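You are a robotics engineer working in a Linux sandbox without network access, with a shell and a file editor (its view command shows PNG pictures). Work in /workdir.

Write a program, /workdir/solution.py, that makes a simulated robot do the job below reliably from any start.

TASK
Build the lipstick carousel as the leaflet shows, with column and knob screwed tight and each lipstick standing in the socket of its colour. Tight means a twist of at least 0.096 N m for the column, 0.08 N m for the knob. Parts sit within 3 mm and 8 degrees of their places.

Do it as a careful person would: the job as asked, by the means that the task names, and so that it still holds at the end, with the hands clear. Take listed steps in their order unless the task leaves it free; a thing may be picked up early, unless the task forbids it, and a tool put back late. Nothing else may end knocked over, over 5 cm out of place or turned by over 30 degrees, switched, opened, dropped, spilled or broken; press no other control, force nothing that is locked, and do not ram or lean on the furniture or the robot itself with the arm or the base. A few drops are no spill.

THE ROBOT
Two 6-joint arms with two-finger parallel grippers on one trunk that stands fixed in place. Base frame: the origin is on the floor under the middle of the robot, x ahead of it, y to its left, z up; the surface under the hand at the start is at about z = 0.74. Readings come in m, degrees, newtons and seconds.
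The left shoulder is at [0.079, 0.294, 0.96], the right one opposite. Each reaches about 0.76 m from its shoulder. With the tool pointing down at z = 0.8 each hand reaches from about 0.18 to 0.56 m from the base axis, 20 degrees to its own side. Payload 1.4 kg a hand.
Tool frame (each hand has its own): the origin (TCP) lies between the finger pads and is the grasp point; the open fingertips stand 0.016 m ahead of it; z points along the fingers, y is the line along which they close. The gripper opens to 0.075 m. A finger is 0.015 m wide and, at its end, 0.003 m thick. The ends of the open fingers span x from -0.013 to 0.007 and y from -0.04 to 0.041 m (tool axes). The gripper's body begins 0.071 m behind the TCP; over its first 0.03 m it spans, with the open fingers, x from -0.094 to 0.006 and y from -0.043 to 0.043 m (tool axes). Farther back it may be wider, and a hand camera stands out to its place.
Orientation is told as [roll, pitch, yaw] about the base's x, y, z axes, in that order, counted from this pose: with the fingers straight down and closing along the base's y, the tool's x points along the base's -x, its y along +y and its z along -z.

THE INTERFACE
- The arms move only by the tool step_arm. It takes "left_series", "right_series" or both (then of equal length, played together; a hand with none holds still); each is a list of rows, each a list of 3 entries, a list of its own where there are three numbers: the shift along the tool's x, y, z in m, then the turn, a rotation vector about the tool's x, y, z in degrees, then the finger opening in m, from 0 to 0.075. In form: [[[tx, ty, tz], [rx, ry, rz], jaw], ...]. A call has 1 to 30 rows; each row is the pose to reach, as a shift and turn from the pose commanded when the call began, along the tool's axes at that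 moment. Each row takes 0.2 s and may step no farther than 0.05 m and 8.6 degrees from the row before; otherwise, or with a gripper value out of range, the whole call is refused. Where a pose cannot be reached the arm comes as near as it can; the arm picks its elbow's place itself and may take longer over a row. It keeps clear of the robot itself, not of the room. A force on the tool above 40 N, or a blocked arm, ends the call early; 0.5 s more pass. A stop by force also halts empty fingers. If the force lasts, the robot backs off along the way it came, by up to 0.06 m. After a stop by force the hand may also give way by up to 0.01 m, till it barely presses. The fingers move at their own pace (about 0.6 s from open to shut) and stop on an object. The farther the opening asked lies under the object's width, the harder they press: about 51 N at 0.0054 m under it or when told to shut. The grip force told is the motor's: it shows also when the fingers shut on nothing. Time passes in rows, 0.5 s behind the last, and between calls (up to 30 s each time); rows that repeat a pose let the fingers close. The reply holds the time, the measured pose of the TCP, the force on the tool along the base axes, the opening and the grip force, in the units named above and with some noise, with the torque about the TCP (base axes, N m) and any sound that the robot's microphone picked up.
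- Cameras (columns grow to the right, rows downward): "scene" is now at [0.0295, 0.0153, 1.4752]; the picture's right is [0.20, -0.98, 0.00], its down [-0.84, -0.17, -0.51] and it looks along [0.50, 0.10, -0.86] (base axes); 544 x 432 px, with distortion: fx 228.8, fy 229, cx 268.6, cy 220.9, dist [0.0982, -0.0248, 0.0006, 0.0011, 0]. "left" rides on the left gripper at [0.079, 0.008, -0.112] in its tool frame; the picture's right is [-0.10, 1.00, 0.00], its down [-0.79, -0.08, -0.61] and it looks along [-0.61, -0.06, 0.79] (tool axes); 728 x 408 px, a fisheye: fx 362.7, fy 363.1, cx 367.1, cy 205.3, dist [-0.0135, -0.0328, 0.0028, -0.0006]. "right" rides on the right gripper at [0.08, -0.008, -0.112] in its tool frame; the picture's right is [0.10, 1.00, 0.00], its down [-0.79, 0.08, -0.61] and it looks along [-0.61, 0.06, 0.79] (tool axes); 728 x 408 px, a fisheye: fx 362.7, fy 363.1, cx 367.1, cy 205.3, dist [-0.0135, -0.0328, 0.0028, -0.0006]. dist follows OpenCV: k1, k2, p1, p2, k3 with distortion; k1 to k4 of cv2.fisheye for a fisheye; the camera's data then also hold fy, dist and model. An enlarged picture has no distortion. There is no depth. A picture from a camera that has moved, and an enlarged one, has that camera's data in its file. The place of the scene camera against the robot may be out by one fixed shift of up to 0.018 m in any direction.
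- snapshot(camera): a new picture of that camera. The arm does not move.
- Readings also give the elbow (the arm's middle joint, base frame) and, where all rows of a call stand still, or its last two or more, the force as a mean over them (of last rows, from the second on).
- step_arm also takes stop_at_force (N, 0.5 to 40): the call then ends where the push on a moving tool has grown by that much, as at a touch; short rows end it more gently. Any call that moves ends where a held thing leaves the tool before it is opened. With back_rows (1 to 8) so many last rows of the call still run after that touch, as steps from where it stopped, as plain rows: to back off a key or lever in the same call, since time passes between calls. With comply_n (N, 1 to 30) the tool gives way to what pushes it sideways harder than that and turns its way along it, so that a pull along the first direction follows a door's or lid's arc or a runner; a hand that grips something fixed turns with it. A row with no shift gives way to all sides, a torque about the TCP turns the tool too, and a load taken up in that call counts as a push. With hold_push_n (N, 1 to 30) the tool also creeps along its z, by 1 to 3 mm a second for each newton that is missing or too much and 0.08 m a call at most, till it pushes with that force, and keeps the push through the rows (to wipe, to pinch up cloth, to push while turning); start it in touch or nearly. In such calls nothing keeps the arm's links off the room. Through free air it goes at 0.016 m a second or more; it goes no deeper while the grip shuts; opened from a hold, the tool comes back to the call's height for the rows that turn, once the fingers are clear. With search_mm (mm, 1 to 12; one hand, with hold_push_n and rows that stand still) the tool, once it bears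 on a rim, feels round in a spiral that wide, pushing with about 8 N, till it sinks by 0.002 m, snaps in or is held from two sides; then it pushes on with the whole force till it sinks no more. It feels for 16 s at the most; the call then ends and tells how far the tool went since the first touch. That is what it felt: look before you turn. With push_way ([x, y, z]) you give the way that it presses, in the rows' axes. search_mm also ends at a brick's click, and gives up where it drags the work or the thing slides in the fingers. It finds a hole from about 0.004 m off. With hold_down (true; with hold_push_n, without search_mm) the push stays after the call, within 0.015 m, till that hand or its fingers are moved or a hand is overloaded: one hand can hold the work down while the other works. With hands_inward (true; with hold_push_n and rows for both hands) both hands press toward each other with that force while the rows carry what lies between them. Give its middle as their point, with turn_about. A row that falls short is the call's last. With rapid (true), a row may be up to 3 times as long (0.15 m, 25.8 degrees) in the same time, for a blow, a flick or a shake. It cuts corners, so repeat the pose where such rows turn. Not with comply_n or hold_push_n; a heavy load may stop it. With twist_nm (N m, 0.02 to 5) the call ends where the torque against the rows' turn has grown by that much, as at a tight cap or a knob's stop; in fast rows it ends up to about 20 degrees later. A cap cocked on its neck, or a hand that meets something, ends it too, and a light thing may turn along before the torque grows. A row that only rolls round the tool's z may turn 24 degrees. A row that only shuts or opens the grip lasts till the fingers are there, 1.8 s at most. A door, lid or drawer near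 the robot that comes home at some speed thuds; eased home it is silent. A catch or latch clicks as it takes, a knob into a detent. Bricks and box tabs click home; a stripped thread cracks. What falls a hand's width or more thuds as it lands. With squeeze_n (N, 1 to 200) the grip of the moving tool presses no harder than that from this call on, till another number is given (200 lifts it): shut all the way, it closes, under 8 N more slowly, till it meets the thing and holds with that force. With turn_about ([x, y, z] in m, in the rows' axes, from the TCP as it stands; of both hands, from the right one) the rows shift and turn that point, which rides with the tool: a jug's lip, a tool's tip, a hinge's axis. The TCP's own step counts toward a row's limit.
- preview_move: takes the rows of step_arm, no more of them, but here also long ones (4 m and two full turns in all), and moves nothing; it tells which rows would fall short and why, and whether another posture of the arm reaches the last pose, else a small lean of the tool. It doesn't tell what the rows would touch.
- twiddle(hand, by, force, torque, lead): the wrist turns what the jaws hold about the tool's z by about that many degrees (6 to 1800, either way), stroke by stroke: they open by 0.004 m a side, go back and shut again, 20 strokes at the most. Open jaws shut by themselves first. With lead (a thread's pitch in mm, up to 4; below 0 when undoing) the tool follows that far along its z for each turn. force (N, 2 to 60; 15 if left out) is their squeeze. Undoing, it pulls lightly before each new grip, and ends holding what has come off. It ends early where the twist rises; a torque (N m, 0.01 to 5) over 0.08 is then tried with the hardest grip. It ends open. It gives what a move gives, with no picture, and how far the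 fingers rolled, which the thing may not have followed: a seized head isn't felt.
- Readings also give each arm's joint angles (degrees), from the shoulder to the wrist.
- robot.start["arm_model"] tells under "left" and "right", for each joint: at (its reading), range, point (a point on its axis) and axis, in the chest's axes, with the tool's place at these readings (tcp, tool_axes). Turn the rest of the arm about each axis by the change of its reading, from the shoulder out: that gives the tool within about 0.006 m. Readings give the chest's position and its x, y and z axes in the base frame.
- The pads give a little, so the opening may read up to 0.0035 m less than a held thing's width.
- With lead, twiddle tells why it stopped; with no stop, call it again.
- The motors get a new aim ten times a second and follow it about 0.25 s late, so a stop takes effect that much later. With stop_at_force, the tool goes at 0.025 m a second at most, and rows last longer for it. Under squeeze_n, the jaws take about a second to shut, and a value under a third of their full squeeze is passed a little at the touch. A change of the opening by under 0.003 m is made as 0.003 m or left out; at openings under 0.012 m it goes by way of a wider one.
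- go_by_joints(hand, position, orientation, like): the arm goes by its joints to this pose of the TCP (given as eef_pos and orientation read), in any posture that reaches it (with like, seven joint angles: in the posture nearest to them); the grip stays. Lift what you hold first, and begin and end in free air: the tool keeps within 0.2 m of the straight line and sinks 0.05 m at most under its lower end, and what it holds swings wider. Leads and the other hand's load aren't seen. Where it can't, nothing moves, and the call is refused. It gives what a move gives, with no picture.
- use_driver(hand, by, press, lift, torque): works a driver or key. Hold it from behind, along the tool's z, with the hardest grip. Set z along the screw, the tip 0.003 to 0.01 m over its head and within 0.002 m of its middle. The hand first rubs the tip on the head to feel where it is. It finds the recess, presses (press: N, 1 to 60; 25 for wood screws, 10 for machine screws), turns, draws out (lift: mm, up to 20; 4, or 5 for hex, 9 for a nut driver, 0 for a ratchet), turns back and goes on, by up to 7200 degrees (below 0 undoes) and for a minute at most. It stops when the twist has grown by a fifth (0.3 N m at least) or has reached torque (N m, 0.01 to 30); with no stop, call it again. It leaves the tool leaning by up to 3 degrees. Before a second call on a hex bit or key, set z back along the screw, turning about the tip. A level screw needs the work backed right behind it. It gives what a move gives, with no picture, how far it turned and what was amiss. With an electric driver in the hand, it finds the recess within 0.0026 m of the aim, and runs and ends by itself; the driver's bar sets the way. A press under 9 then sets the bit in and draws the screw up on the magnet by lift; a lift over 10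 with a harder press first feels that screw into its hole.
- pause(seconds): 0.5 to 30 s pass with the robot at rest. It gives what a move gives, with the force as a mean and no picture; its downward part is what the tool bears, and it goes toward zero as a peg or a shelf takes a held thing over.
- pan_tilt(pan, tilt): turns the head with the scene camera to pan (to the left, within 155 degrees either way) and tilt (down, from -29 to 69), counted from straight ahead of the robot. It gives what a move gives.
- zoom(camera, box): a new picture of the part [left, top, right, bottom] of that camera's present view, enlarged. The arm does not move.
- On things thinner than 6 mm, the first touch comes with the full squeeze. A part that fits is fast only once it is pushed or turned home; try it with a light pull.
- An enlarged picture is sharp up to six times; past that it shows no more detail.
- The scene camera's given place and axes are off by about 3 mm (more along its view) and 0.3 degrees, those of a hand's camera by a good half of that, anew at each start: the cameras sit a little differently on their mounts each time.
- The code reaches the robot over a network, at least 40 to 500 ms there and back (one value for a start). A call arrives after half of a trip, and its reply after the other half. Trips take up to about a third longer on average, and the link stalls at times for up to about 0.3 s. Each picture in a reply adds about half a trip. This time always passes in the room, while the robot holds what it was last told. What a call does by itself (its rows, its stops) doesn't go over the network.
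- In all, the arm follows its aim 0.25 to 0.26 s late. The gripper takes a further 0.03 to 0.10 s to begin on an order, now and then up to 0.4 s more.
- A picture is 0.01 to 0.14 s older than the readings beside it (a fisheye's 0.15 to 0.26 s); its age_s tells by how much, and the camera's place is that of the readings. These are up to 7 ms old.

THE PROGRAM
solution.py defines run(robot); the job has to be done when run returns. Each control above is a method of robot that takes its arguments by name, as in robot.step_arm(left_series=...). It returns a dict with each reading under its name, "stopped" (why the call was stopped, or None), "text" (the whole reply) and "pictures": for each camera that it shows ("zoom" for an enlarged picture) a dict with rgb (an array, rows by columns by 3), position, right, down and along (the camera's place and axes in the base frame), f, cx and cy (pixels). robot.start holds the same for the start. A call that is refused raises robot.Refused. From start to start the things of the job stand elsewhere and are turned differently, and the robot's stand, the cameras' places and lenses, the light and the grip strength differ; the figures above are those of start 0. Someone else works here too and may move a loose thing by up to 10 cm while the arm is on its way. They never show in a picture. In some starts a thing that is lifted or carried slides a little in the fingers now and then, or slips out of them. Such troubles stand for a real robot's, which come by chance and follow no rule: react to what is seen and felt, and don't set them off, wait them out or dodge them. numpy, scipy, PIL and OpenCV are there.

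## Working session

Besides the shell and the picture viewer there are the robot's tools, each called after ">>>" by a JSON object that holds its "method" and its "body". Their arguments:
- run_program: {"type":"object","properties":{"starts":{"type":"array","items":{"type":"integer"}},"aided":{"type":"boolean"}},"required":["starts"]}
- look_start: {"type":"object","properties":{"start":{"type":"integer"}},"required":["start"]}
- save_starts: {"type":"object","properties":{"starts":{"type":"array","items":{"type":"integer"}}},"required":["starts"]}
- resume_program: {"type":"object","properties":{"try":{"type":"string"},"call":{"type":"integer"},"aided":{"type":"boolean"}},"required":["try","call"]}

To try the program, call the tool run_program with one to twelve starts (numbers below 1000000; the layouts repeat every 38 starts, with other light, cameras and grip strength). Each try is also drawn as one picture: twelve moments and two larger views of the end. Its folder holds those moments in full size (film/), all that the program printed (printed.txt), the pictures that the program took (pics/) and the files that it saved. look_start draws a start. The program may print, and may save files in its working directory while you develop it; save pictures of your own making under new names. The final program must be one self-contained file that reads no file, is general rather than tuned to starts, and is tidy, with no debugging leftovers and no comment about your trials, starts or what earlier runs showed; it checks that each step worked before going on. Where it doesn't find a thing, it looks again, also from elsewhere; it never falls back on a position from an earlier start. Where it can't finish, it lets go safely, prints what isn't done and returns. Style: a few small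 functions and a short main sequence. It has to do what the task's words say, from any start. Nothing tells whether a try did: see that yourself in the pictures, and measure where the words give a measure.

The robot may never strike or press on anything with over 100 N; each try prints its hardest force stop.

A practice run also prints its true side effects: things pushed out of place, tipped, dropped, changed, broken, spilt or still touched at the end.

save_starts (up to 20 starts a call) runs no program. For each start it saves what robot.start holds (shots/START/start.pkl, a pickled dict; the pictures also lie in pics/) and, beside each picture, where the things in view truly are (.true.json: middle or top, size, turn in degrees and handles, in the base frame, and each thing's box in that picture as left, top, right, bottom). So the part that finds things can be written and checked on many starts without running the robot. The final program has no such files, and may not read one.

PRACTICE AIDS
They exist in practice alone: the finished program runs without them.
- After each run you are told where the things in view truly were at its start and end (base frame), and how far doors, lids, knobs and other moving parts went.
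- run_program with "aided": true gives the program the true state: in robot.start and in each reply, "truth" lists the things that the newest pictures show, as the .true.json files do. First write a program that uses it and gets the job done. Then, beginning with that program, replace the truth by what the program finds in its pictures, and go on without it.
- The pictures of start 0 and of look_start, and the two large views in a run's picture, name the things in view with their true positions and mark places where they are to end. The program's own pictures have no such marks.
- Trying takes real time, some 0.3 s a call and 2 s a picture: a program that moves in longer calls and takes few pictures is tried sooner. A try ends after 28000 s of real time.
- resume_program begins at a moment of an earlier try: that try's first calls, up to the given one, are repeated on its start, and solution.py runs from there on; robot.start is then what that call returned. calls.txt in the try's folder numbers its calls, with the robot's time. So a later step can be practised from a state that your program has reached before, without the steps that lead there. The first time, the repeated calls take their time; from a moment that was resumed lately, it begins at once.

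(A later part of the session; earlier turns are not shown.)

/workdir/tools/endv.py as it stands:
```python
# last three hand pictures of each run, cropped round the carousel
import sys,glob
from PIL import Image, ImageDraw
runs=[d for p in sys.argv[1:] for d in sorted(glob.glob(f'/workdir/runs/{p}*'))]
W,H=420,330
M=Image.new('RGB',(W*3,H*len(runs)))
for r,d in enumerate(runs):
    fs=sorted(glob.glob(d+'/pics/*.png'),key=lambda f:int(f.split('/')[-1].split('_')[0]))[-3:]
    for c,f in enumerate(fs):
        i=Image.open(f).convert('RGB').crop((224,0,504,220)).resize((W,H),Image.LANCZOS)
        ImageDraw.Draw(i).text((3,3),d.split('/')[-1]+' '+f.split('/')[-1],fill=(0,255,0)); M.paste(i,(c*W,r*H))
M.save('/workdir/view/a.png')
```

>>> {"method": "run_program", "body": {"starts": [230,229,232,236,237,241,246]}}

```text
start 230: the program ran to its end; ended at 1530 s after 673 calls; force stops 0; side effects: none; picture: runs/062_start230/film.png
truly, at the start (base frame, m): bearing ring middle [0.345, 0.178, 0.756], turned 113.0 degrees; lower tier middle [0.345, 0.36, 0.767], turned 58.0 degrees; divider middle [0.428, 0.218, 0.782], turned 0.0 degrees; divider middle [0.428, 0.188, 0.782], turned 0.0 degrees; divider middle [0.428, 0.158, 0.782], turned 0.0 degrees; divider middle [0.428, 0.128, 0.782], turned 0.0 degrees; upper tier middle [0.489, -0.28, 0.763], turned -44.0 degrees; lipstick middle [0.231, 0.077, 0.75], turned 93.0 degrees; lipstick middle [0.469, -0.021, 0.788], turned 167.0 degrees; lipstick middle [0.255, -0.161, 0.776], turned 131.0 degrees; lipstick middle [0.516, -0.098, 0.75], turned -90.0 degrees; lipstick middle [0.385, -0.155, 0.788], turned -32.0 degrees; column middle [0.295, -0.083, 0.764], turned 3.0 degrees; knob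 middle [0.335, -0.131, 0.766], turned -178.0 degrees; carousel foot middle [0.38, 0.04, 0.785], turned -90.0 degrees; carousel board middle [0.38, 0.04, 0.752], turned -90.0 degrees
truly, at the end (base frame, m): lower tier middle [0.38, 0.039, 0.791], turned 180.0 degrees; divider middle [0.38, -0.006, 0.811], turned -90.0 degrees; divider middle [0.426, 0.039, 0.811], turned 0.0 degrees; divider middle [0.335, 0.039, 0.811], turned 0.0 degrees; divider middle [0.38, 0.085, 0.811], turned -90.0 degrees; upper tier middle [0.381, 0.039, 0.87], turned 17.0 degrees; lipstick middle [0.393, -0.002, 0.899], turned -125.0 degrees; lipstick middle [0.423, 0.038, 0.899], turned 123.0 degrees; lipstick middle [0.394, 0.078, 0.899], turned 164.0 degrees; lipstick middle [0.347, 0.065, 0.899], turned -61.0 degrees; lipstick middle [0.346, 0.014, 0.899], turned 76.0 degrees; column middle [0.38, 0.04, 0.851], turned 147.0 degrees; knob middle [0.38, 0.04, 0.897], turned 149.0 degrees; carousel foot middle [0.38, 0.04, 0.785], turned -91.0 degrees; carousel board middle [0.38, 0.04, 0.752], turned -90.0 degrees

start 229: the program ran to its end; ended at 1883 s after 852 calls; force stops 0; side effects: none; picture: runs/062_start229/film.png
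truly, at the start (base frame, m): bearing ring middle [0.375, 0.17, 0.754], turned 102.0 degrees; lower tier middle [0.538, 0.354, 0.767], turned 13.0 degrees; divider middle [0.528, 0.218, 0.782], turned 0.0 degrees; divider middle [0.528, 0.188, 0.782], turned 0.0 degrees; divider middle [0.528, 0.158, 0.782], turned 0.0 degrees; divider middle [0.528, 0.128, 0.782], turned 0.0 degrees; upper tier middle [0.541, -0.288, 0.764], turned 119.0 degrees; lipstick middle [0.333, -0.041, 0.75], turned 88.0 degrees; lipstick middle [0.618, 0.175, 0.75], turned 90.0 degrees; lipstick middle [0.428, -0.194, 0.788], turned 2.0 degrees; lipstick middle [0.617, 0.121, 0.75], turned -101.0 degrees; lipstick middle [0.568, 0.037, 0.788], turned -105.0 degrees; column middle [0.461, -0.056, 0.765], turned 135.0 degrees; knob middle [0.515, -0.111, 0.766], turned 45.0 degrees; carousel foot middle [0.48, 0.04, 0.785], turned -90.0 degrees; carousel board middle [0.48, 0.04, 0.752], turned -90.0 degrees
truly, at the end (base frame, m): lower tier middle [0.481, 0.039, 0.791], turned 2.0 degrees; divider middle [0.485, -0.007, 0.811], turned -88.0 degrees; divider middle [0.526, 0.038, 0.811], turned 2.0 degrees; divider middle [0.479, 0.085, 0.811], turned -88.0 degrees; divider middle [0.435, 0.037, 0.811], turned 2.0 degrees; upper tier middle [0.48, 0.039, 0.87], turned 89.0 degrees; lipstick middle [0.522, 0.039, 0.899], turned 99.0 degrees; lipstick middle [0.494, 0.079, 0.899], turned 33.0 degrees; lipstick middle [0.447, 0.065, 0.899], turned -67.0 degrees; lipstick middle [0.446, 0.014, 0.899], turned -58.0 degrees; lipstick middle [0.492, -0.001, 0.899], turned 175.0 degrees; column middle [0.481, 0.039, 0.851], turned -134.0 degrees; knob middle [0.481, 0.039, 0.897], turned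 88.0 degrees; carousel foot middle [0.481, 0.039, 0.785], turned -91.0 degrees; carousel board middle [0.48, 0.04, 0.752], turned -90.0 degrees

start 232: the program ran to its end; ended at 1767 s after 800 calls; force stops 0; side effects: none; picture: runs/062_start232/film.png
truly, at the start (base frame, m): bearing ring middle [0.45, 0.18, 0.756], turned 31.0 degrees; lower tier middle [0.45, 0.357, 0.767], turned -171.0 degrees; divider middle [0.528, 0.218, 0.782], turned 0.0 degrees; divider middle [0.528, 0.188, 0.782], turned 0.0 degrees; divider middle [0.528, 0.158, 0.782], turned 0.0 degrees; divider middle [0.528, 0.128, 0.782], turned 0.0 degrees; upper tier middle [0.589, -0.264, 0.763], turned -88.0 degrees; lipstick middle [0.444, -0.062, 0.788], turned 101.0 degrees; lipstick middle [0.322, 0.057, 0.75], turned -96.0 degrees; lipstick middle [0.33, -0.166, 0.776], turned 100.0 degrees; lipstick middle [0.616, 0.133, 0.759], turned 86.0 degrees; lipstick middle [0.613, -0.025, 0.768], turned 69.0 degrees; column middle [0.443, -0.104, 0.764], turned 19.0 degrees; knob middle [0.578, 0.026, 0.766], turned -140.0 degrees; carousel foot middle [0.48, 0.04, 0.785], turned -90.0 degrees; carousel board middle [0.48, 0.04, 0.752], turned -90.0 degrees
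truly, at the end (base frame, m): lower tier middle [0.48, 0.04, 0.791], turned 90.0 degrees; divider middle [0.48, -0.006, 0.811], turned -90.0 degrees; divider middle [0.526, 0.041, 0.811], turned 1.0 degrees; divider middle [0.477, 0.087, 0.811], turned -90.0 degrees; divider middle [0.435, 0.037, 0.811], turned 0.0 degrees; upper tier middle [0.48, 0.04, 0.87], turned -58.0 degrees; lipstick middle [0.445, 0.017, 0.899], turned 61.0 degrees; lipstick middle [0.491, -0.001, 0.899], turned 89.0 degrees; lipstick middle [0.523, 0.037, 0.899], turned 175.0 degrees; lipstick middle [0.496, 0.078, 0.899], turned -7.0 degrees; lipstick middle [0.448, 0.066, 0.899], turned 42.0 degrees; column middle [0.48, 0.04, 0.851], turned -117.0 degrees; knob middle [0.48, 0.04, 0.897], turned -134.0 degrees; carousel foot middle [0.48, 0.04, 0.785], turned -91.0 degrees; carousel board middle [0.48, 0.04, 0.752], turned -90.0 degrees
truly, parts that move: bathroom door turns from 0 (shut) to 100 (open) degrees: 0 at the start, 0 to 0 on the way, 0 at the end

start 236: the program ran to its end; ended at 1643 s after 752 calls; force stops 0; side effects: none; picture: runs/062_start236/film.png
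truly, at the start (base frame, m): bearing ring middle [0.358, 0.233, 0.756], turned -114.0 degrees; lower tier middle [0.411, 0.403, 0.767], turned -64.0 degrees; divider middle [0.428, 0.268, 0.782], turned 0.0 degrees; divider middle [0.428, 0.238, 0.782], turned 0.0 degrees; divider middle [0.428, 0.208, 0.782], turned 0.0 degrees; divider middle [0.428, 0.178, 0.782], turned 0.0 degrees; upper tier middle [0.374, -0.258, 0.764], turned -161.0 degrees; lipstick middle [0.518, 0.058, 0.75], turned 88.0 degrees; lipstick middle [0.364, 0.001, 0.788], turned -167.0 degrees; lipstick middle [0.256, -0.187, 0.776], turned 115.0 degrees; lipstick middle [0.52, -0.078, 0.75], turned 88.0 degrees; lipstick middle [0.422, -0.074, 0.788], turned 164.0 degrees; column middle [0.469, 0.13, 0.764], turned -43.0 degrees; knob middle [0.348, -0.087, 0.766], turned -100.0 degrees; carousel foot middle [0.38, 0.09, 0.785], turned -90.0 degrees; carousel board middle [0.38, 0.09, 0.752], turned -90.0 degrees
truly, at the end (base frame, m): lower tier middle [0.38, 0.09, 0.791], turned -158.0 degrees; divider middle [0.398, 0.047, 0.811], turned -68.0 degrees; divider middle [0.424, 0.105, 0.811], turned 22.0 degrees; divider middle [0.363, 0.132, 0.811], turned -68.0 degrees; divider middle [0.338, 0.07, 0.811], turned 22.0 degrees; upper tier middle [0.381, 0.089, 0.87], turned -128.0 degrees; lipstick middle [0.348, 0.115, 0.899], turned 1.0 degrees; lipstick middle [0.346, 0.066, 0.899], turned -140.0 degrees; lipstick middle [0.393, 0.049, 0.899], turned 92.0 degrees; lipstick middle [0.423, 0.087, 0.899], turned 24.0 degrees; lipstick middle [0.395, 0.128, 0.899], turned -162.0 degrees; column middle [0.38, 0.09, 0.851], turned 89.0 degrees; knob middle [0.38, 0.09, 0.897],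 turned -10.0 degrees; carousel foot middle [0.38, 0.09, 0.785], turned -91.0 degrees; carousel board middle [0.38, 0.09, 0.752], turned -90.0 degrees

start 237: the program ran to its end; ended at 1962 s after 827 calls; force stops 0; side effects: none; picture: runs/062_start237/film.png
truly, at the start (base frame, m): bearing ring middle [0.418, 0.208, 0.756], turned -90.0 degrees; lower tier middle [0.437, 0.416, 0.767], turned 48.0 degrees; divider middle [0.528, 0.268, 0.782], turned 0.0 degrees; divider middle [0.528, 0.238, 0.782], turned 0.0 degrees; divider middle [0.528, 0.208, 0.782], turned 0.0 degrees; divider middle [0.528, 0.178, 0.782], turned 0.0 degrees; upper tier middle [0.388, -0.215, 0.764], turned -72.0 degrees; lipstick middle [0.473, -0.108, 0.788], turned -69.0 degrees; lipstick middle [0.567, -0.037, 0.788], turned -99.0 degrees; lipstick middle [0.604, -0.185, 0.776], turned 132.0 degrees; lipstick middle [0.623, 0.083, 0.75], turned -87.0 degrees; lipstick middle [0.319, -0.088, 0.75], turned -89.0 degrees; column middle [0.468, 0.255, 0.764], turned -152.0 degrees; knob middle [0.337, 0.015, 0.754], turned -90.0 degrees; carousel foot middle [0.48, 0.09, 0.785], turned -90.0 degrees; carousel board middle [0.48, 0.09, 0.752], turned -90.0 degrees
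truly, at the end (base frame, m): lower tier middle [0.48, 0.09, 0.791], turned -90.0 degrees; divider middle [0.481, 0.045, 0.811], turned -89.0 degrees; divider middle [0.526, 0.091, 0.811], turned 1.0 degrees; divider middle [0.434, 0.092, 0.811], turned 0.0 degrees; divider middle [0.48, 0.135, 0.811], turned -90.0 degrees; upper tier middle [0.48, 0.09, 0.87], turned -49.0 degrees; lipstick middle [0.449, 0.063, 0.899], turned 35.0 degrees; lipstick middle [0.497, 0.051, 0.899], turned -114.0 degrees; lipstick middle [0.523, 0.093, 0.899], turned -136.0 degrees; lipstick middle [0.489, 0.13, 0.899], turned -8.0 degrees; lipstick middle [0.444, 0.111, 0.899], turned 84.0 degrees; column middle [0.481, 0.09, 0.851], turned -169.0 degrees; knob middle [0.481, 0.09, 0.897], turned 52.0 degrees; carousel foot middle [0.481, 0.09, 0.785], turned -91.0 degrees; carousel board middle [0.48, 0.09, 0.752], turned -90.0 degrees

start 241: the program ran to its end; ended at 1679 s after 737 calls; force stops 0; side effects: none; picture: runs/062_start241/film.png
truly, at the start (base frame, m): bearing ring middle [0.318, 0.208, 0.756], turned -90.0 degrees; lower tier middle [0.322, 0.431, 0.767], turned -12.0 degrees; divider middle [0.428, 0.268, 0.782], turned 0.0 degrees; divider middle [0.428, 0.238, 0.782], turned 0.0 degrees; divider middle [0.428, 0.208, 0.782], turned 0.0 degrees; divider middle [0.428, 0.178, 0.782], turned 0.0 degrees; upper tier middle [0.307, -0.238, 0.764], turned 83.0 degrees; lipstick middle [0.236, 0.113, 0.75], turned -80.0 degrees; lipstick middle [0.349, -0.098, 0.788], turned 24.0 degrees; lipstick middle [0.519, -0.126, 0.75], turned -91.0 degrees; lipstick middle [0.472, 0.017, 0.788], turned -23.0 degrees; lipstick middle [0.516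, 0.055, 0.759], turned 88.0 degrees; column middle [0.31, -0.047, 0.764], turned 147.0 degrees; knob middle [0.225, 0.037, 0.754], turned -55.0 degrees; carousel foot middle [0.38, 0.09, 0.785], turned -90.0 degrees; carousel board middle [0.38, 0.09, 0.752], turned -90.0 degrees
truly, at the end (base frame, m): lower tier middle [0.381, 0.091, 0.791], turned -73.0 degrees; divider middle [0.394, 0.047, 0.811], turned -73.0 degrees; divider middle [0.424, 0.103, 0.811], turned 17.0 degrees; divider middle [0.367, 0.134, 0.811], turned -73.0 degrees; divider middle [0.336, 0.08, 0.811], turned 17.0 degrees; upper tier middle [0.381, 0.091, 0.87], turned 163.0 degrees; lipstick middle [0.393, 0.131, 0.899], turned 34.0 degrees; lipstick middle [0.346, 0.114, 0.899], turned 145.0 degrees; lipstick middle [0.348, 0.065, 0.899], turned -80.0 degrees; lipstick middle [0.394, 0.051, 0.899], turned -82.0 degrees; lipstick middle [0.423, 0.091, 0.899], turned 32.0 degrees; column middle [0.381, 0.091, 0.851], turned -141.0 degrees; knob middle [0.381, 0.091, 0.897], turned -80.0 degrees; carousel foot middle [0.381, 0.091, 0.785], turned -91.0 degrees; carousel board middle [0.38, 0.09, 0.752], turned -90.0 degrees

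start 246: the program ran to its end; ended at 1744 s after 728 calls; force stops 0; side effects: none; picture: runs/062_start246/film.png
truly, at the start (base frame, m): bearing ring middle [0.27, -0.054, 0.752], turned 11.0 degrees; lower tier middle [0.363, 0.294, 0.767], turned -143.0 degrees; divider middle [0.428, 0.168, 0.782], turned 0.0 degrees; divider middle [0.428, 0.138, 0.782], turned 0.0 degrees; divider middle [0.428, 0.108, 0.782], turned 0.0 degrees; divider middle [0.428, 0.078, 0.782], turned 0.0 degrees; upper tier middle [0.3, -0.331, 0.764], turned 94.0 degrees; lipstick middle [0.37, 0.113, 0.788], turned -175.0 degrees; lipstick middle [0.228, 0.118, 0.75], turned 88.0 degrees; lipstick middle [0.502, -0.274, 0.776], turned 71.0 degrees; lipstick middle [0.244, -0.123, 0.75], turned 90.0 degrees; lipstick middle [0.478, 0.095, 0.788], turned 156.0 degrees; column middle [0.416, -0.133, 0.764], turned 176.0 degrees; knob middle [0.208, -0.197, 0.754], turned -93.0 degrees; carousel foot middle [0.38, -0.01, 0.785], turned -90.0 degrees; carousel board middle [0.38, -0.01, 0.752], turned -90.0 degrees
truly, at the end (base frame, m): lower tier middle [0.38, -0.01, 0.791], turned -11.0 degrees; divider middle [0.426, -0.018, 0.811], turned -11.0 degrees; divider middle [0.371, -0.054, 0.811], turned -101.0 degrees; divider middle [0.388, 0.035, 0.811], turned -100.0 degrees; divider middle [0.335, -0.001, 0.811], turned -11.0 degrees; upper tier middle [0.38, -0.01, 0.87], turned 96.0 degrees; lipstick middle [0.422, -0.006, 0.899], turned 143.0 degrees; lipstick middle [0.388, 0.031, 0.899], turned -72.0 degrees; lipstick middle [0.343, 0.011, 0.899], turned 1.0 degrees; lipstick middle [0.349, -0.038, 0.899], turned -114.0 degrees; lipstick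 middle [0.397, -0.049, 0.899], turned 124.0 degrees; column middle [0.381, -0.01, 0.851], turned -175.0 degrees; knob middle [0.381, -0.01, 0.897], turned -35.0 degrees; carousel foot middle [0.381, -0.01, 0.785], turned -91.0 degrees; carousel board middle [0.38, -0.01, 0.752], turned -90.0 degrees
```

```bash
cd /workdir; export PYTHONPATH=$PYTHONPATH:/workdir/tools OMP_NUM_THREADS=1; cmp solution.py final_062.py && echo same; cat runs/062_*/printed.txt; python tools/endv.py 062
```

```text
same
```

View /workdir/view/a.png

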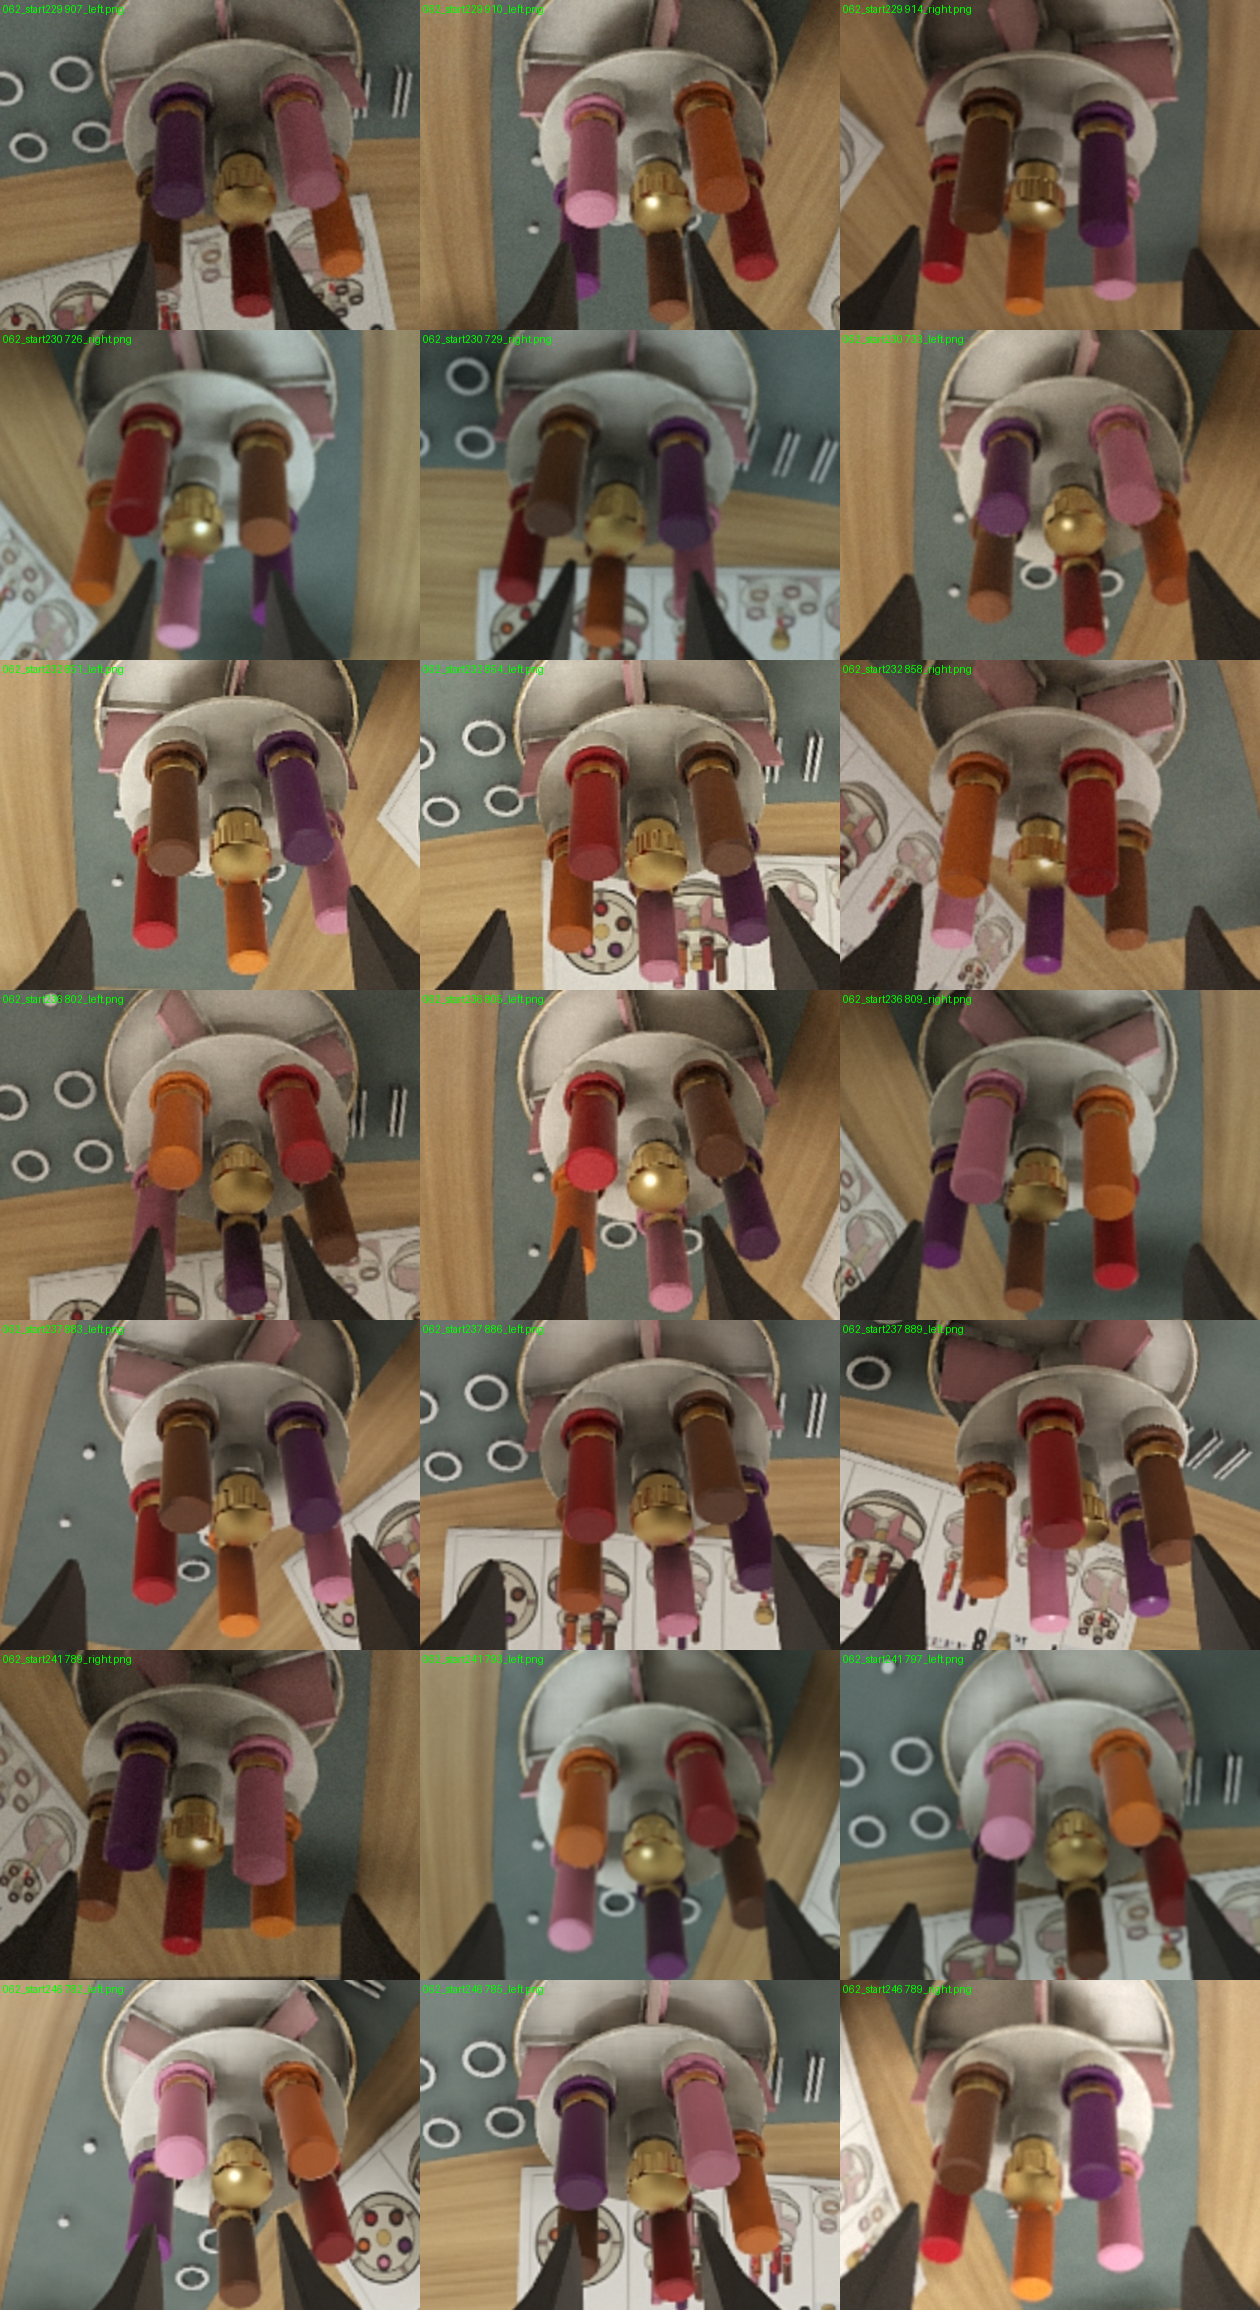

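```bash
cd /workdir && cmp solution.py final_062.py && echo same && wc -l solution.py && free -m && ls runs | tail -10
```

```text
same
2460 solution.py
057: aided 69 (layout 31) built with drag. NOTE: tries of one call run in PARALLEL, each call ~55-60 min whatever the count (RAM ~500MB a try).
16:30 final build = final_058.py (src_058). 058 = final unaided 152,155,159,166,169,183
058: final build 152,155,159,166,169,183: all six built by truth heights, no side effects, no force stops (colours to check)
058 colours ok (6/6). 059 = final unaided 192,195,200,206,210,219
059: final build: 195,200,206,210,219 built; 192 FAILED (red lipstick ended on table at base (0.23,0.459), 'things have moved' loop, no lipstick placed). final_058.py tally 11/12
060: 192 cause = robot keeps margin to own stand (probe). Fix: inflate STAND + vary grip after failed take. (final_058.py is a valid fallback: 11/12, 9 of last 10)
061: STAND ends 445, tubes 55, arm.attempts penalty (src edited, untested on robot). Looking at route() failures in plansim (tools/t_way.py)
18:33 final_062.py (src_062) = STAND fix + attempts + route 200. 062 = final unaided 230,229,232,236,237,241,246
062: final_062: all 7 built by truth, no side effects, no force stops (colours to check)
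               total        used        free      shared  buff/cache   available
Mem:            3984         309        3724          13         149        3675
Swap:              0           0           0
059_start219
060_start192
061_start192
062_start229
062_start230
062_start232
062_start236
062_start237
062_start241
062_start246
```

>>> {"method": "run_program", "body": {"starts": [273,297,272,277,281,287,289]}}

```text
start 273: the program ran to its end; ended at 1784 s after 722 calls; force stops 0; side effects: none; picture: runs/063_start273/film.png
truly, at the start (base frame, m): bearing ring middle [0.51, -0.06, 0.756], turned 95.0 degrees; lower tier middle [0.681, 0.075, 0.767], turned -24.0 degrees; divider middle [0.598, -0.078, 0.782], turned -45.0 degrees; divider middle [0.577, -0.099, 0.782], turned -45.0 degrees; divider middle [0.556, -0.12, 0.782], turned -45.0 degrees; divider middle [0.535, -0.141, 0.782], turned -45.0 degrees; upper tier middle [0.296, -0.475, 0.762], turned -22.0 degrees; lipstick middle [0.294, -0.295, 0.788], turned -118.0 degrees; lipstick middle [0.444, 0.029, 0.75], turned 45.0 degrees; lipstick middle [0.224, -0.377, 0.788], turned 154.0 degrees; lipstick middle [0.337, -0.211, 0.788], turned 149.0 degrees; lipstick middle [0.199, -0.194, 0.75], turned -133.0 degrees; column middle [0.271, -0.193, 0.764], turned -9.0 degrees; knob middle [0.466, -0.278, 0.766], turned 135.0 degrees; carousel foot middle [0.438, -0.17, 0.785], turned -135.0 degrees; carousel board middle [0.438, -0.17, 0.752], turned -135.0 degrees
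truly, at the end (base frame, m): lower tier middle [0.438, -0.169, 0.791], turned -78.0 degrees; divider middle [0.448, -0.215, 0.811], turned -78.0 degrees; divider middle [0.428, -0.124, 0.811], turned -77.0 degrees; divider middle [0.393, -0.179, 0.811], turned 12.0 degrees; upper tier middle [0.438, -0.17, 0.87], turned -26.0 degrees; lipstick middle [0.42, -0.207, 0.899], turned 144.0 degrees; lipstick middle [0.469, -0.199, 0.899], turned -12.0 degrees; lipstick middle [0.475, -0.15, 0.899], turned -78.0 degrees; lipstick middle [0.43, -0.128, 0.899], turned 31.0 degrees; lipstick middle [0.397, -0.164, 0.899], turned 158.0 degrees; column middle [0.438, -0.169, 0.851], turned 155.0 degrees; knob middle [0.438, -0.169, 0.897], turned 7.0 degrees; carousel board middle [0.439, -0.17, 0.752], turned -135.0 degrees

start 297: the program ran to its end; ended at 1723 s after 775 calls; force stops 0; side effects: none; picture: runs/063_start297/film.png
truly, at the start (base frame, m): bearing ring middle [0.512, -0.048, 0.756], turned 91.0 degrees; lower tier middle [0.725, 0.019, 0.767], turned 144.0 degrees; divider middle [0.634, -0.113, 0.782], turned -45.0 degrees; divider middle [0.612, -0.134, 0.782], turned -45.0 degrees; divider middle [0.591, -0.155, 0.782], turned -45.0 degrees; divider middle [0.57, -0.177, 0.782], turned -45.0 degrees; upper tier middle [0.231, -0.387, 0.764], turned 84.0 degrees; lipstick middle [0.481, -0.334, 0.788], turned 124.0 degrees; lipstick middle [0.514, -0.289, 0.788], turned -91.0 degrees; lipstick middle [0.335, -0.436, 0.788], turned -115.0 degrees; lipstick middle [0.569, -0.087, 0.788], turned 164.0 degrees; lipstick middle [0.351, -0.351, 0.788], turned 121.0 degrees; column middle [0.344, -0.273, 0.764], turned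 -153.0 degrees; knob middle [0.301, -0.257, 0.766], turned 20.0 degrees; carousel foot middle [0.474, -0.205, 0.785], turned -135.0 degrees; carousel board middle [0.474, -0.205, 0.752], turned -135.0 degrees
truly, at the end (base frame, m): lower tier middle [0.474, -0.204, 0.791], turned 64.0 degrees; divider middle [0.433, -0.184, 0.811], turned -26.0 degrees; divider middle [0.492, -0.161, 0.811], turned 64.0 degrees; divider middle [0.515, -0.224, 0.811], turned -26.0 degrees; divider middle [0.454, -0.245, 0.811], turned 64.0 degrees; upper tier middle [0.473, -0.204, 0.87], turned -172.0 degrees; lipstick middle [0.468, -0.163, 0.899], turned 110.0 degrees; lipstick middle [0.432, -0.196, 0.899], turned 49.0 degrees; lipstick middle [0.454, -0.242, 0.899], turned -50.0 degrees; lipstick middle [0.502, -0.234, 0.899], turned 145.0 degrees; lipstick middle [0.512, -0.186, 0.899], turned -138.0 degrees; column middle [0.474, -0.204, 0.851], turned 123.0 degrees; knob middle [0.474, -0.204, 0.897], turned -45.0 degrees; carousel board middle [0.474, -0.205, 0.752], turned -135.0 degrees; carousel leaflet middle [0.612, -0.487, 0.873], turned -143.0 degrees

start 272: the program ran to its end; ended at 1756 s after 766 calls; force stops 0; side effects: none; picture: runs/063_start272/film.png
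truly, at the start (base frame, m): bearing ring middle [0.418, 0.158, 0.756], turned -90.0 degrees; lower tier middle [0.396, 0.291, 0.767], turned -81.0 degrees; divider middle [0.528, 0.218, 0.782], turned 0.0 degrees; divider middle [0.528, 0.188, 0.782], turned 0.0 degrees; divider middle [0.528, 0.158, 0.782], turned 0.0 degrees; divider middle [0.528, 0.128, 0.782], turned 0.0 degrees; upper tier middle [0.448, -0.24, 0.764], turned -87.0 degrees; lipstick middle [0.617, -0.105, 0.75], turned -93.0 degrees; lipstick middle [0.615, 0.027, 0.761], turned 49.0 degrees; lipstick middle [0.546, -0.172, 0.788], turned -90.0 degrees; lipstick middle [0.462, -0.124, 0.788], turned -95.0 degrees; lipstick middle [0.45, -0.386, 0.75], turned 0.0 degrees; column middle [0.392, -0.06, 0.764], turned 126.0 degrees; knob middle [0.403, -0.121, 0.766], turned -5.0 degrees; carousel foot middle [0.48, 0.04, 0.785], turned -90.0 degrees; carousel board middle [0.48, 0.04, 0.752], turned -90.0 degrees
truly, at the end (base frame, m): lower tier middle [0.481, 0.039, 0.791], turned -84.0 degrees; divider middle [0.527, 0.047, 0.811], turned 6.0 degrees; divider middle [0.473, 0.085, 0.811], turned 96.0 degrees; divider middle [0.435, 0.034, 0.811], turned 6.0 degrees; divider middle [0.488, -0.007, 0.811], turned 96.0 degrees; upper tier middle [0.48, 0.039, 0.87], turned -127.0 degrees; lipstick middle [0.446, 0.065, 0.899], turned -12.0 degrees; lipstick middle [0.446, 0.015, 0.899], turned -18.0 degrees; lipstick middle [0.492, -0.001, 0.899], turned -130.0 degrees; lipstick middle [0.522, 0.038, 0.899], turned -61.0 degrees; lipstick middle [0.494, 0.079, 0.899], turned 52.0 degrees; column middle [0.48, 0.039, 0.851], turned 128.0 degrees; knob middle [0.48, 0.039, 0.897], turned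 -24.0 degrees; carousel foot middle [0.48, 0.039, 0.785], turned -91.0 degrees

start 277: the program ran to its end; ended at 2097 s after 942 calls; force stops 0; side effects: none; picture: runs/063_start277/film.png
truly, at the start (base frame, m): bearing ring middle [0.468, 0.208, 0.756], turned -90.0 degrees; lower tier middle [0.509, 0.423, 0.767], turned -37.0 degrees; divider middle [0.578, 0.268, 0.782], turned 0.0 degrees; divider middle [0.578, 0.238, 0.782], turned 0.0 degrees; divider middle [0.578, 0.208, 0.782], turned 0.0 degrees; divider middle [0.578, 0.178, 0.782], turned 0.0 degrees; upper tier middle [0.574, -0.257, 0.764], turned 91.0 degrees; lipstick middle [0.377, -0.107, 0.75], turned -90.0 degrees; lipstick middle [0.498, -0.102, 0.788], turned -139.0 degrees; lipstick middle [0.388, -0.177, 0.75], turned 90.0 degrees; lipstick middle [0.488, -0.04, 0.788], turned -126.0 degrees; lipstick middle [0.575, -0.098, 0.788], turned 16.0 degrees; column middle [0.629, 0.17, 0.764], turned -134.0 degrees; knob middle [0.629, 0.087, 0.766], turned 27.0 degrees; bathroom door middle [0.05, 0.769, 0.999], turned to 0.0 degrees (shut 0.0, open 100.0); carousel foot middle [0.53, 0.09, 0.785], turned -90.0 degrees
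truly, at the end (base frame, m): lower tier middle [0.529, 0.09, 0.791], turned -171.0 degrees; divider middle [0.539, 0.045, 0.811], turned -81.0 degrees; divider middle [0.575, 0.097, 0.811], turned 9.0 degrees; divider middle [0.523, 0.135, 0.811], turned -81.0 degrees; divider middle [0.484, 0.086, 0.811], turned 9.0 degrees; upper tier middle [0.53, 0.089, 0.87], turned 48.0 degrees; lipstick middle [0.561, 0.06, 0.899], turned 42.0 degrees; lipstick middle [0.566, 0.109, 0.899], turned -126.0 degrees; lipstick middle [0.521, 0.129, 0.899], turned 177.0 degrees; lipstick middle [0.488, 0.093, 0.899], turned -127.0 degrees; lipstick middle [0.513, 0.05, 0.899], turned -15.0 degrees; column middle [0.53, 0.089, 0.851], turned 118.0 degrees; knob middle [0.53, 0.089, 0.897], turned -114.0 degrees; carousel foot middle [0.53, 0.089, 0.785], turned -92.0 degrees
truly, parts that move: bathroom door turns from 0 (shut) to 100 (open) degrees: 0 at the start, 0 to 0 on the way, 0 at the end

start 281: the program ran to its end; ended at 1555 s after 654 calls; force stops 0; side effects: carousel column on the floor; picture: runs/063_start281/film.png
truly, at the start (base frame, m): bearing ring middle [0.373, -0.022, 0.753], turned 16.0 degrees; lower tier middle [0.443, 0.352, 0.767], turned 106.0 degrees; divider middle [0.528, 0.168, 0.782], turned 0.0 degrees; divider middle [0.528, 0.138, 0.782], turned 0.0 degrees; divider middle [0.528, 0.108, 0.782], turned 0.0 degrees; divider middle [0.528, 0.078, 0.782], turned 0.0 degrees; upper tier middle [0.572, -0.29, 0.764], turned -167.0 degrees; lipstick middle [0.51, -0.189, 0.788], turned -115.0 degrees; lipstick middle [0.386, 0.102, 0.788], turned -89.0 degrees; lipstick middle [0.351, -0.232, 0.776], turned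 -25.0 degrees; lipstick middle [0.446, -0.395, 0.788], turned 51.0 degrees; lipstick middle [0.546, -0.17, 0.788], turned -90.0 degrees; column middle [0.584, -0.005, 0.764], turned 79.0 degrees; knob middle [0.445, -0.164, 0.766], turned -30.0 degrees; carousel foot middle [0.48, -0.01, 0.785], turned -90.0 degrees; carousel board middle [0.48, -0.01, 0.752], turned -90.0 degrees
truly, at the end (base frame, m): lower tier middle [0.48, -0.01, 0.791], turned 11.0 degrees; divider middle [0.525, -0.001, 0.811], turned 12.0 degrees; divider middle [0.489, -0.056, 0.811], turned -79.0 degrees; divider middle [0.435, -0.019, 0.811], turned 11.0 degrees; divider middle [0.471, 0.034, 0.811], turned -79.0 degrees; upper tier middle [0.572, -0.29, 0.764], turned -167.0 degrees; lipstick middle [0.51, -0.189, 0.788], turned -115.0 degrees; lipstick middle [0.386, 0.102, 0.788], turned -89.0 degrees; lipstick middle [0.351, -0.232, 0.776], turned -25.0 degrees; lipstick middle [0.446, -0.395, 0.788], turned 51.0 degrees; lipstick middle [0.546, -0.17, 0.788], turned -90.0 degrees; column middle [0.36, -0.17, 0.012], turned -68.0 degrees; knob middle [0.445, -0.164, 0.766], turned -30.0 degrees
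truly, parts that move: bathroom door turns from 0 (shut) to 100 (open) degrees: 0 at the start, 0 to 0 on the way, 0 at the end
Stopped because the column is not to be found. Not done: build in column, screw column, build in upper tier, build in knob, screw knob, build in red lipstick, build in orange lipstick, build in pink lipstick, build in purple lipstick, build in brown lipstick.

start 287: the program ran to its end; ended at 1955 s after 922 calls; force stops 0; side effects: none; picture: runs/063_start287/film.png
truly, at the start (base frame, m): bearing ring middle [0.305, 0.279, 0.756], turned -96.0 degrees; lower tier middle [0.306, 0.495, 0.767], turned 51.0 degrees; divider middle [0.428, 0.318, 0.782], turned 0.0 degrees; divider middle [0.428, 0.288, 0.782], turned 0.0 degrees; divider middle [0.428, 0.258, 0.782], turned 0.0 degrees; divider middle [0.428, 0.228, 0.782], turned 0.0 degrees; upper tier middle [0.411, -0.199, 0.764], turned -162.0 degrees; lipstick middle [0.372, 0.278, 0.788], turned -149.0 degrees; lipstick middle [0.516, 0.256, 0.75], turned 89.0 degrees; lipstick middle [0.248, -0.111, 0.776], turned -46.0 degrees; lipstick middle [0.388, 0.032, 0.788], turned -90.0 degrees; lipstick middle [0.477, 0.001, 0.788], turned 127.0 degrees; column middle [0.362, -0.024, 0.764], turned 5.0 degrees; knob middle [0.292, -0.043, 0.766], turned -97.0 degrees; carousel foot middle [0.38, 0.14, 0.785], turned -90.0 degrees; carousel board middle [0.38, 0.14, 0.752], turned -90.0 degrees
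truly, at the end (base frame, m): lower tier middle [0.38, 0.14, 0.791], turned -159.0 degrees; divider middle [0.363, 0.183, 0.811], turned -69.0 degrees; divider middle [0.422, 0.156, 0.811], turned 21.0 degrees; divider middle [0.396, 0.097, 0.811], turned -69.0 degrees; divider middle [0.337, 0.124, 0.811], turned 21.0 degrees; upper tier middle [0.381, 0.14, 0.87], turned 165.0 degrees; lipstick middle [0.391, 0.18, 0.899], turned 154.0 degrees; lipstick middle [0.346, 0.163, 0.899], turned 175.0 degrees; lipstick middle [0.348, 0.114, 0.899], turned -7.0 degrees; lipstick middle [0.396, 0.1, 0.899], turned -20.0 degrees; lipstick middle [0.422, 0.142, 0.899], turned 114.0 degrees; column middle [0.38, 0.14, 0.851], turned 58.0 degrees; knob middle [0.38, 0.14, 0.897], turned -166.0 degrees; carousel foot middle [0.38, 0.14, 0.785], turned -91.0 degrees; carousel board middle [0.38, 0.14, 0.752], turned -90.0 degrees

start 289: the program ran to its end; ended at 1442 s after 677 calls; force stops 0; side effects: none; picture: runs/063_start289/film.png
truly, at the start (base frame, m): bearing ring middle [0.284, 0.278, 0.756], turned 9.0 degrees; lower tier middle [0.392, 0.427, 0.767], turned 167.0 degrees; divider middle [0.428, 0.268, 0.782], turned 0.0 degrees; divider middle [0.428, 0.238, 0.782], turned 0.0 degrees; divider middle [0.428, 0.208, 0.782], turned 0.0 degrees; divider middle [0.428, 0.178, 0.782], turned 0.0 degrees; upper tier middle [0.423, -0.258, 0.764], turned 67.0 degrees; lipstick middle [0.359, -0.028, 0.788], turned 70.0 degrees; lipstick middle [0.468, 0.045, 0.788], turned -8.0 degrees; lipstick middle [0.446, -0.122, 0.788], turned -90.0 degrees; lipstick middle [0.378, -0.107, 0.788], turned 33.0 degrees; lipstick middle [0.517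, 0.102, 0.75], turned 87.0 degrees; column middle [0.303, 0.186, 0.764], turned -32.0 degrees; knob middle [0.303, -0.068, 0.766], turned 135.0 degrees; carousel foot middle [0.38, 0.09, 0.785], turned -90.0 degrees; carousel board middle [0.38, 0.09, 0.752], turned -90.0 degrees
truly, at the end (base frame, m): lower tier middle [0.38, 0.09, 0.791], turned 110.0 degrees; divider middle [0.395, 0.047, 0.811], turned -70.0 degrees; divider middle [0.423, 0.106, 0.811], turned 20.0 degrees; divider middle [0.364, 0.133, 0.811], turned -70.0 degrees; divider middle [0.337, 0.075, 0.811], turned 20.0 degrees; upper tier middle [0.38, 0.091, 0.87], turned 164.0 degrees; lipstick middle [0.392, 0.131, 0.899], turned 84.0 degrees; lipstick middle [0.346, 0.114, 0.899], turned -70.0 degrees; lipstick middle [0.347, 0.064, 0.899], turned -102.0 degrees; lipstick middle [0.395, 0.051, 0.899], turned 25.0 degrees; lipstick middle [0.422, 0.093, 0.899], turned 36.0 degrees; column middle [0.38, 0.091, 0.851], turned 88.0 degrees; knob middle [0.38, 0.091, 0.897], turned 125.0 degrees; carousel foot middle [0.38, 0.091, 0.785], turned -91.0 degrees; carousel board middle [0.38, 0.09, 0.752], turned -90.0 degrees
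```

```bash
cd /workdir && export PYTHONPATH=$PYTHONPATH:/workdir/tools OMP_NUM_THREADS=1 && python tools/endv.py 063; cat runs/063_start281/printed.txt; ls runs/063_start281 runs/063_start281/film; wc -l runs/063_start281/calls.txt
```

```text
Stopped because the column is not to be found. Not done: build in column, screw column, build in upper tier, build in knob, screw knob, build in red lipstick, build in orange lipstick, build in pink lipstick, build in purple lipstick, build in brown lipstick.
runs/063_start281:
calls.txt
film
film.png
pics
printed.txt
solution.py

runs/063_start281/film:
00_0s.png
01_40s.png
02_89s.png
03_173s.png
04_243s.png
05_350s.png
06_553s.png
07_764s.png
08_943s.png
09_1109s.png
10_1370s.png
11_1555s.png
654 runs/063_start281/calls.txt
```

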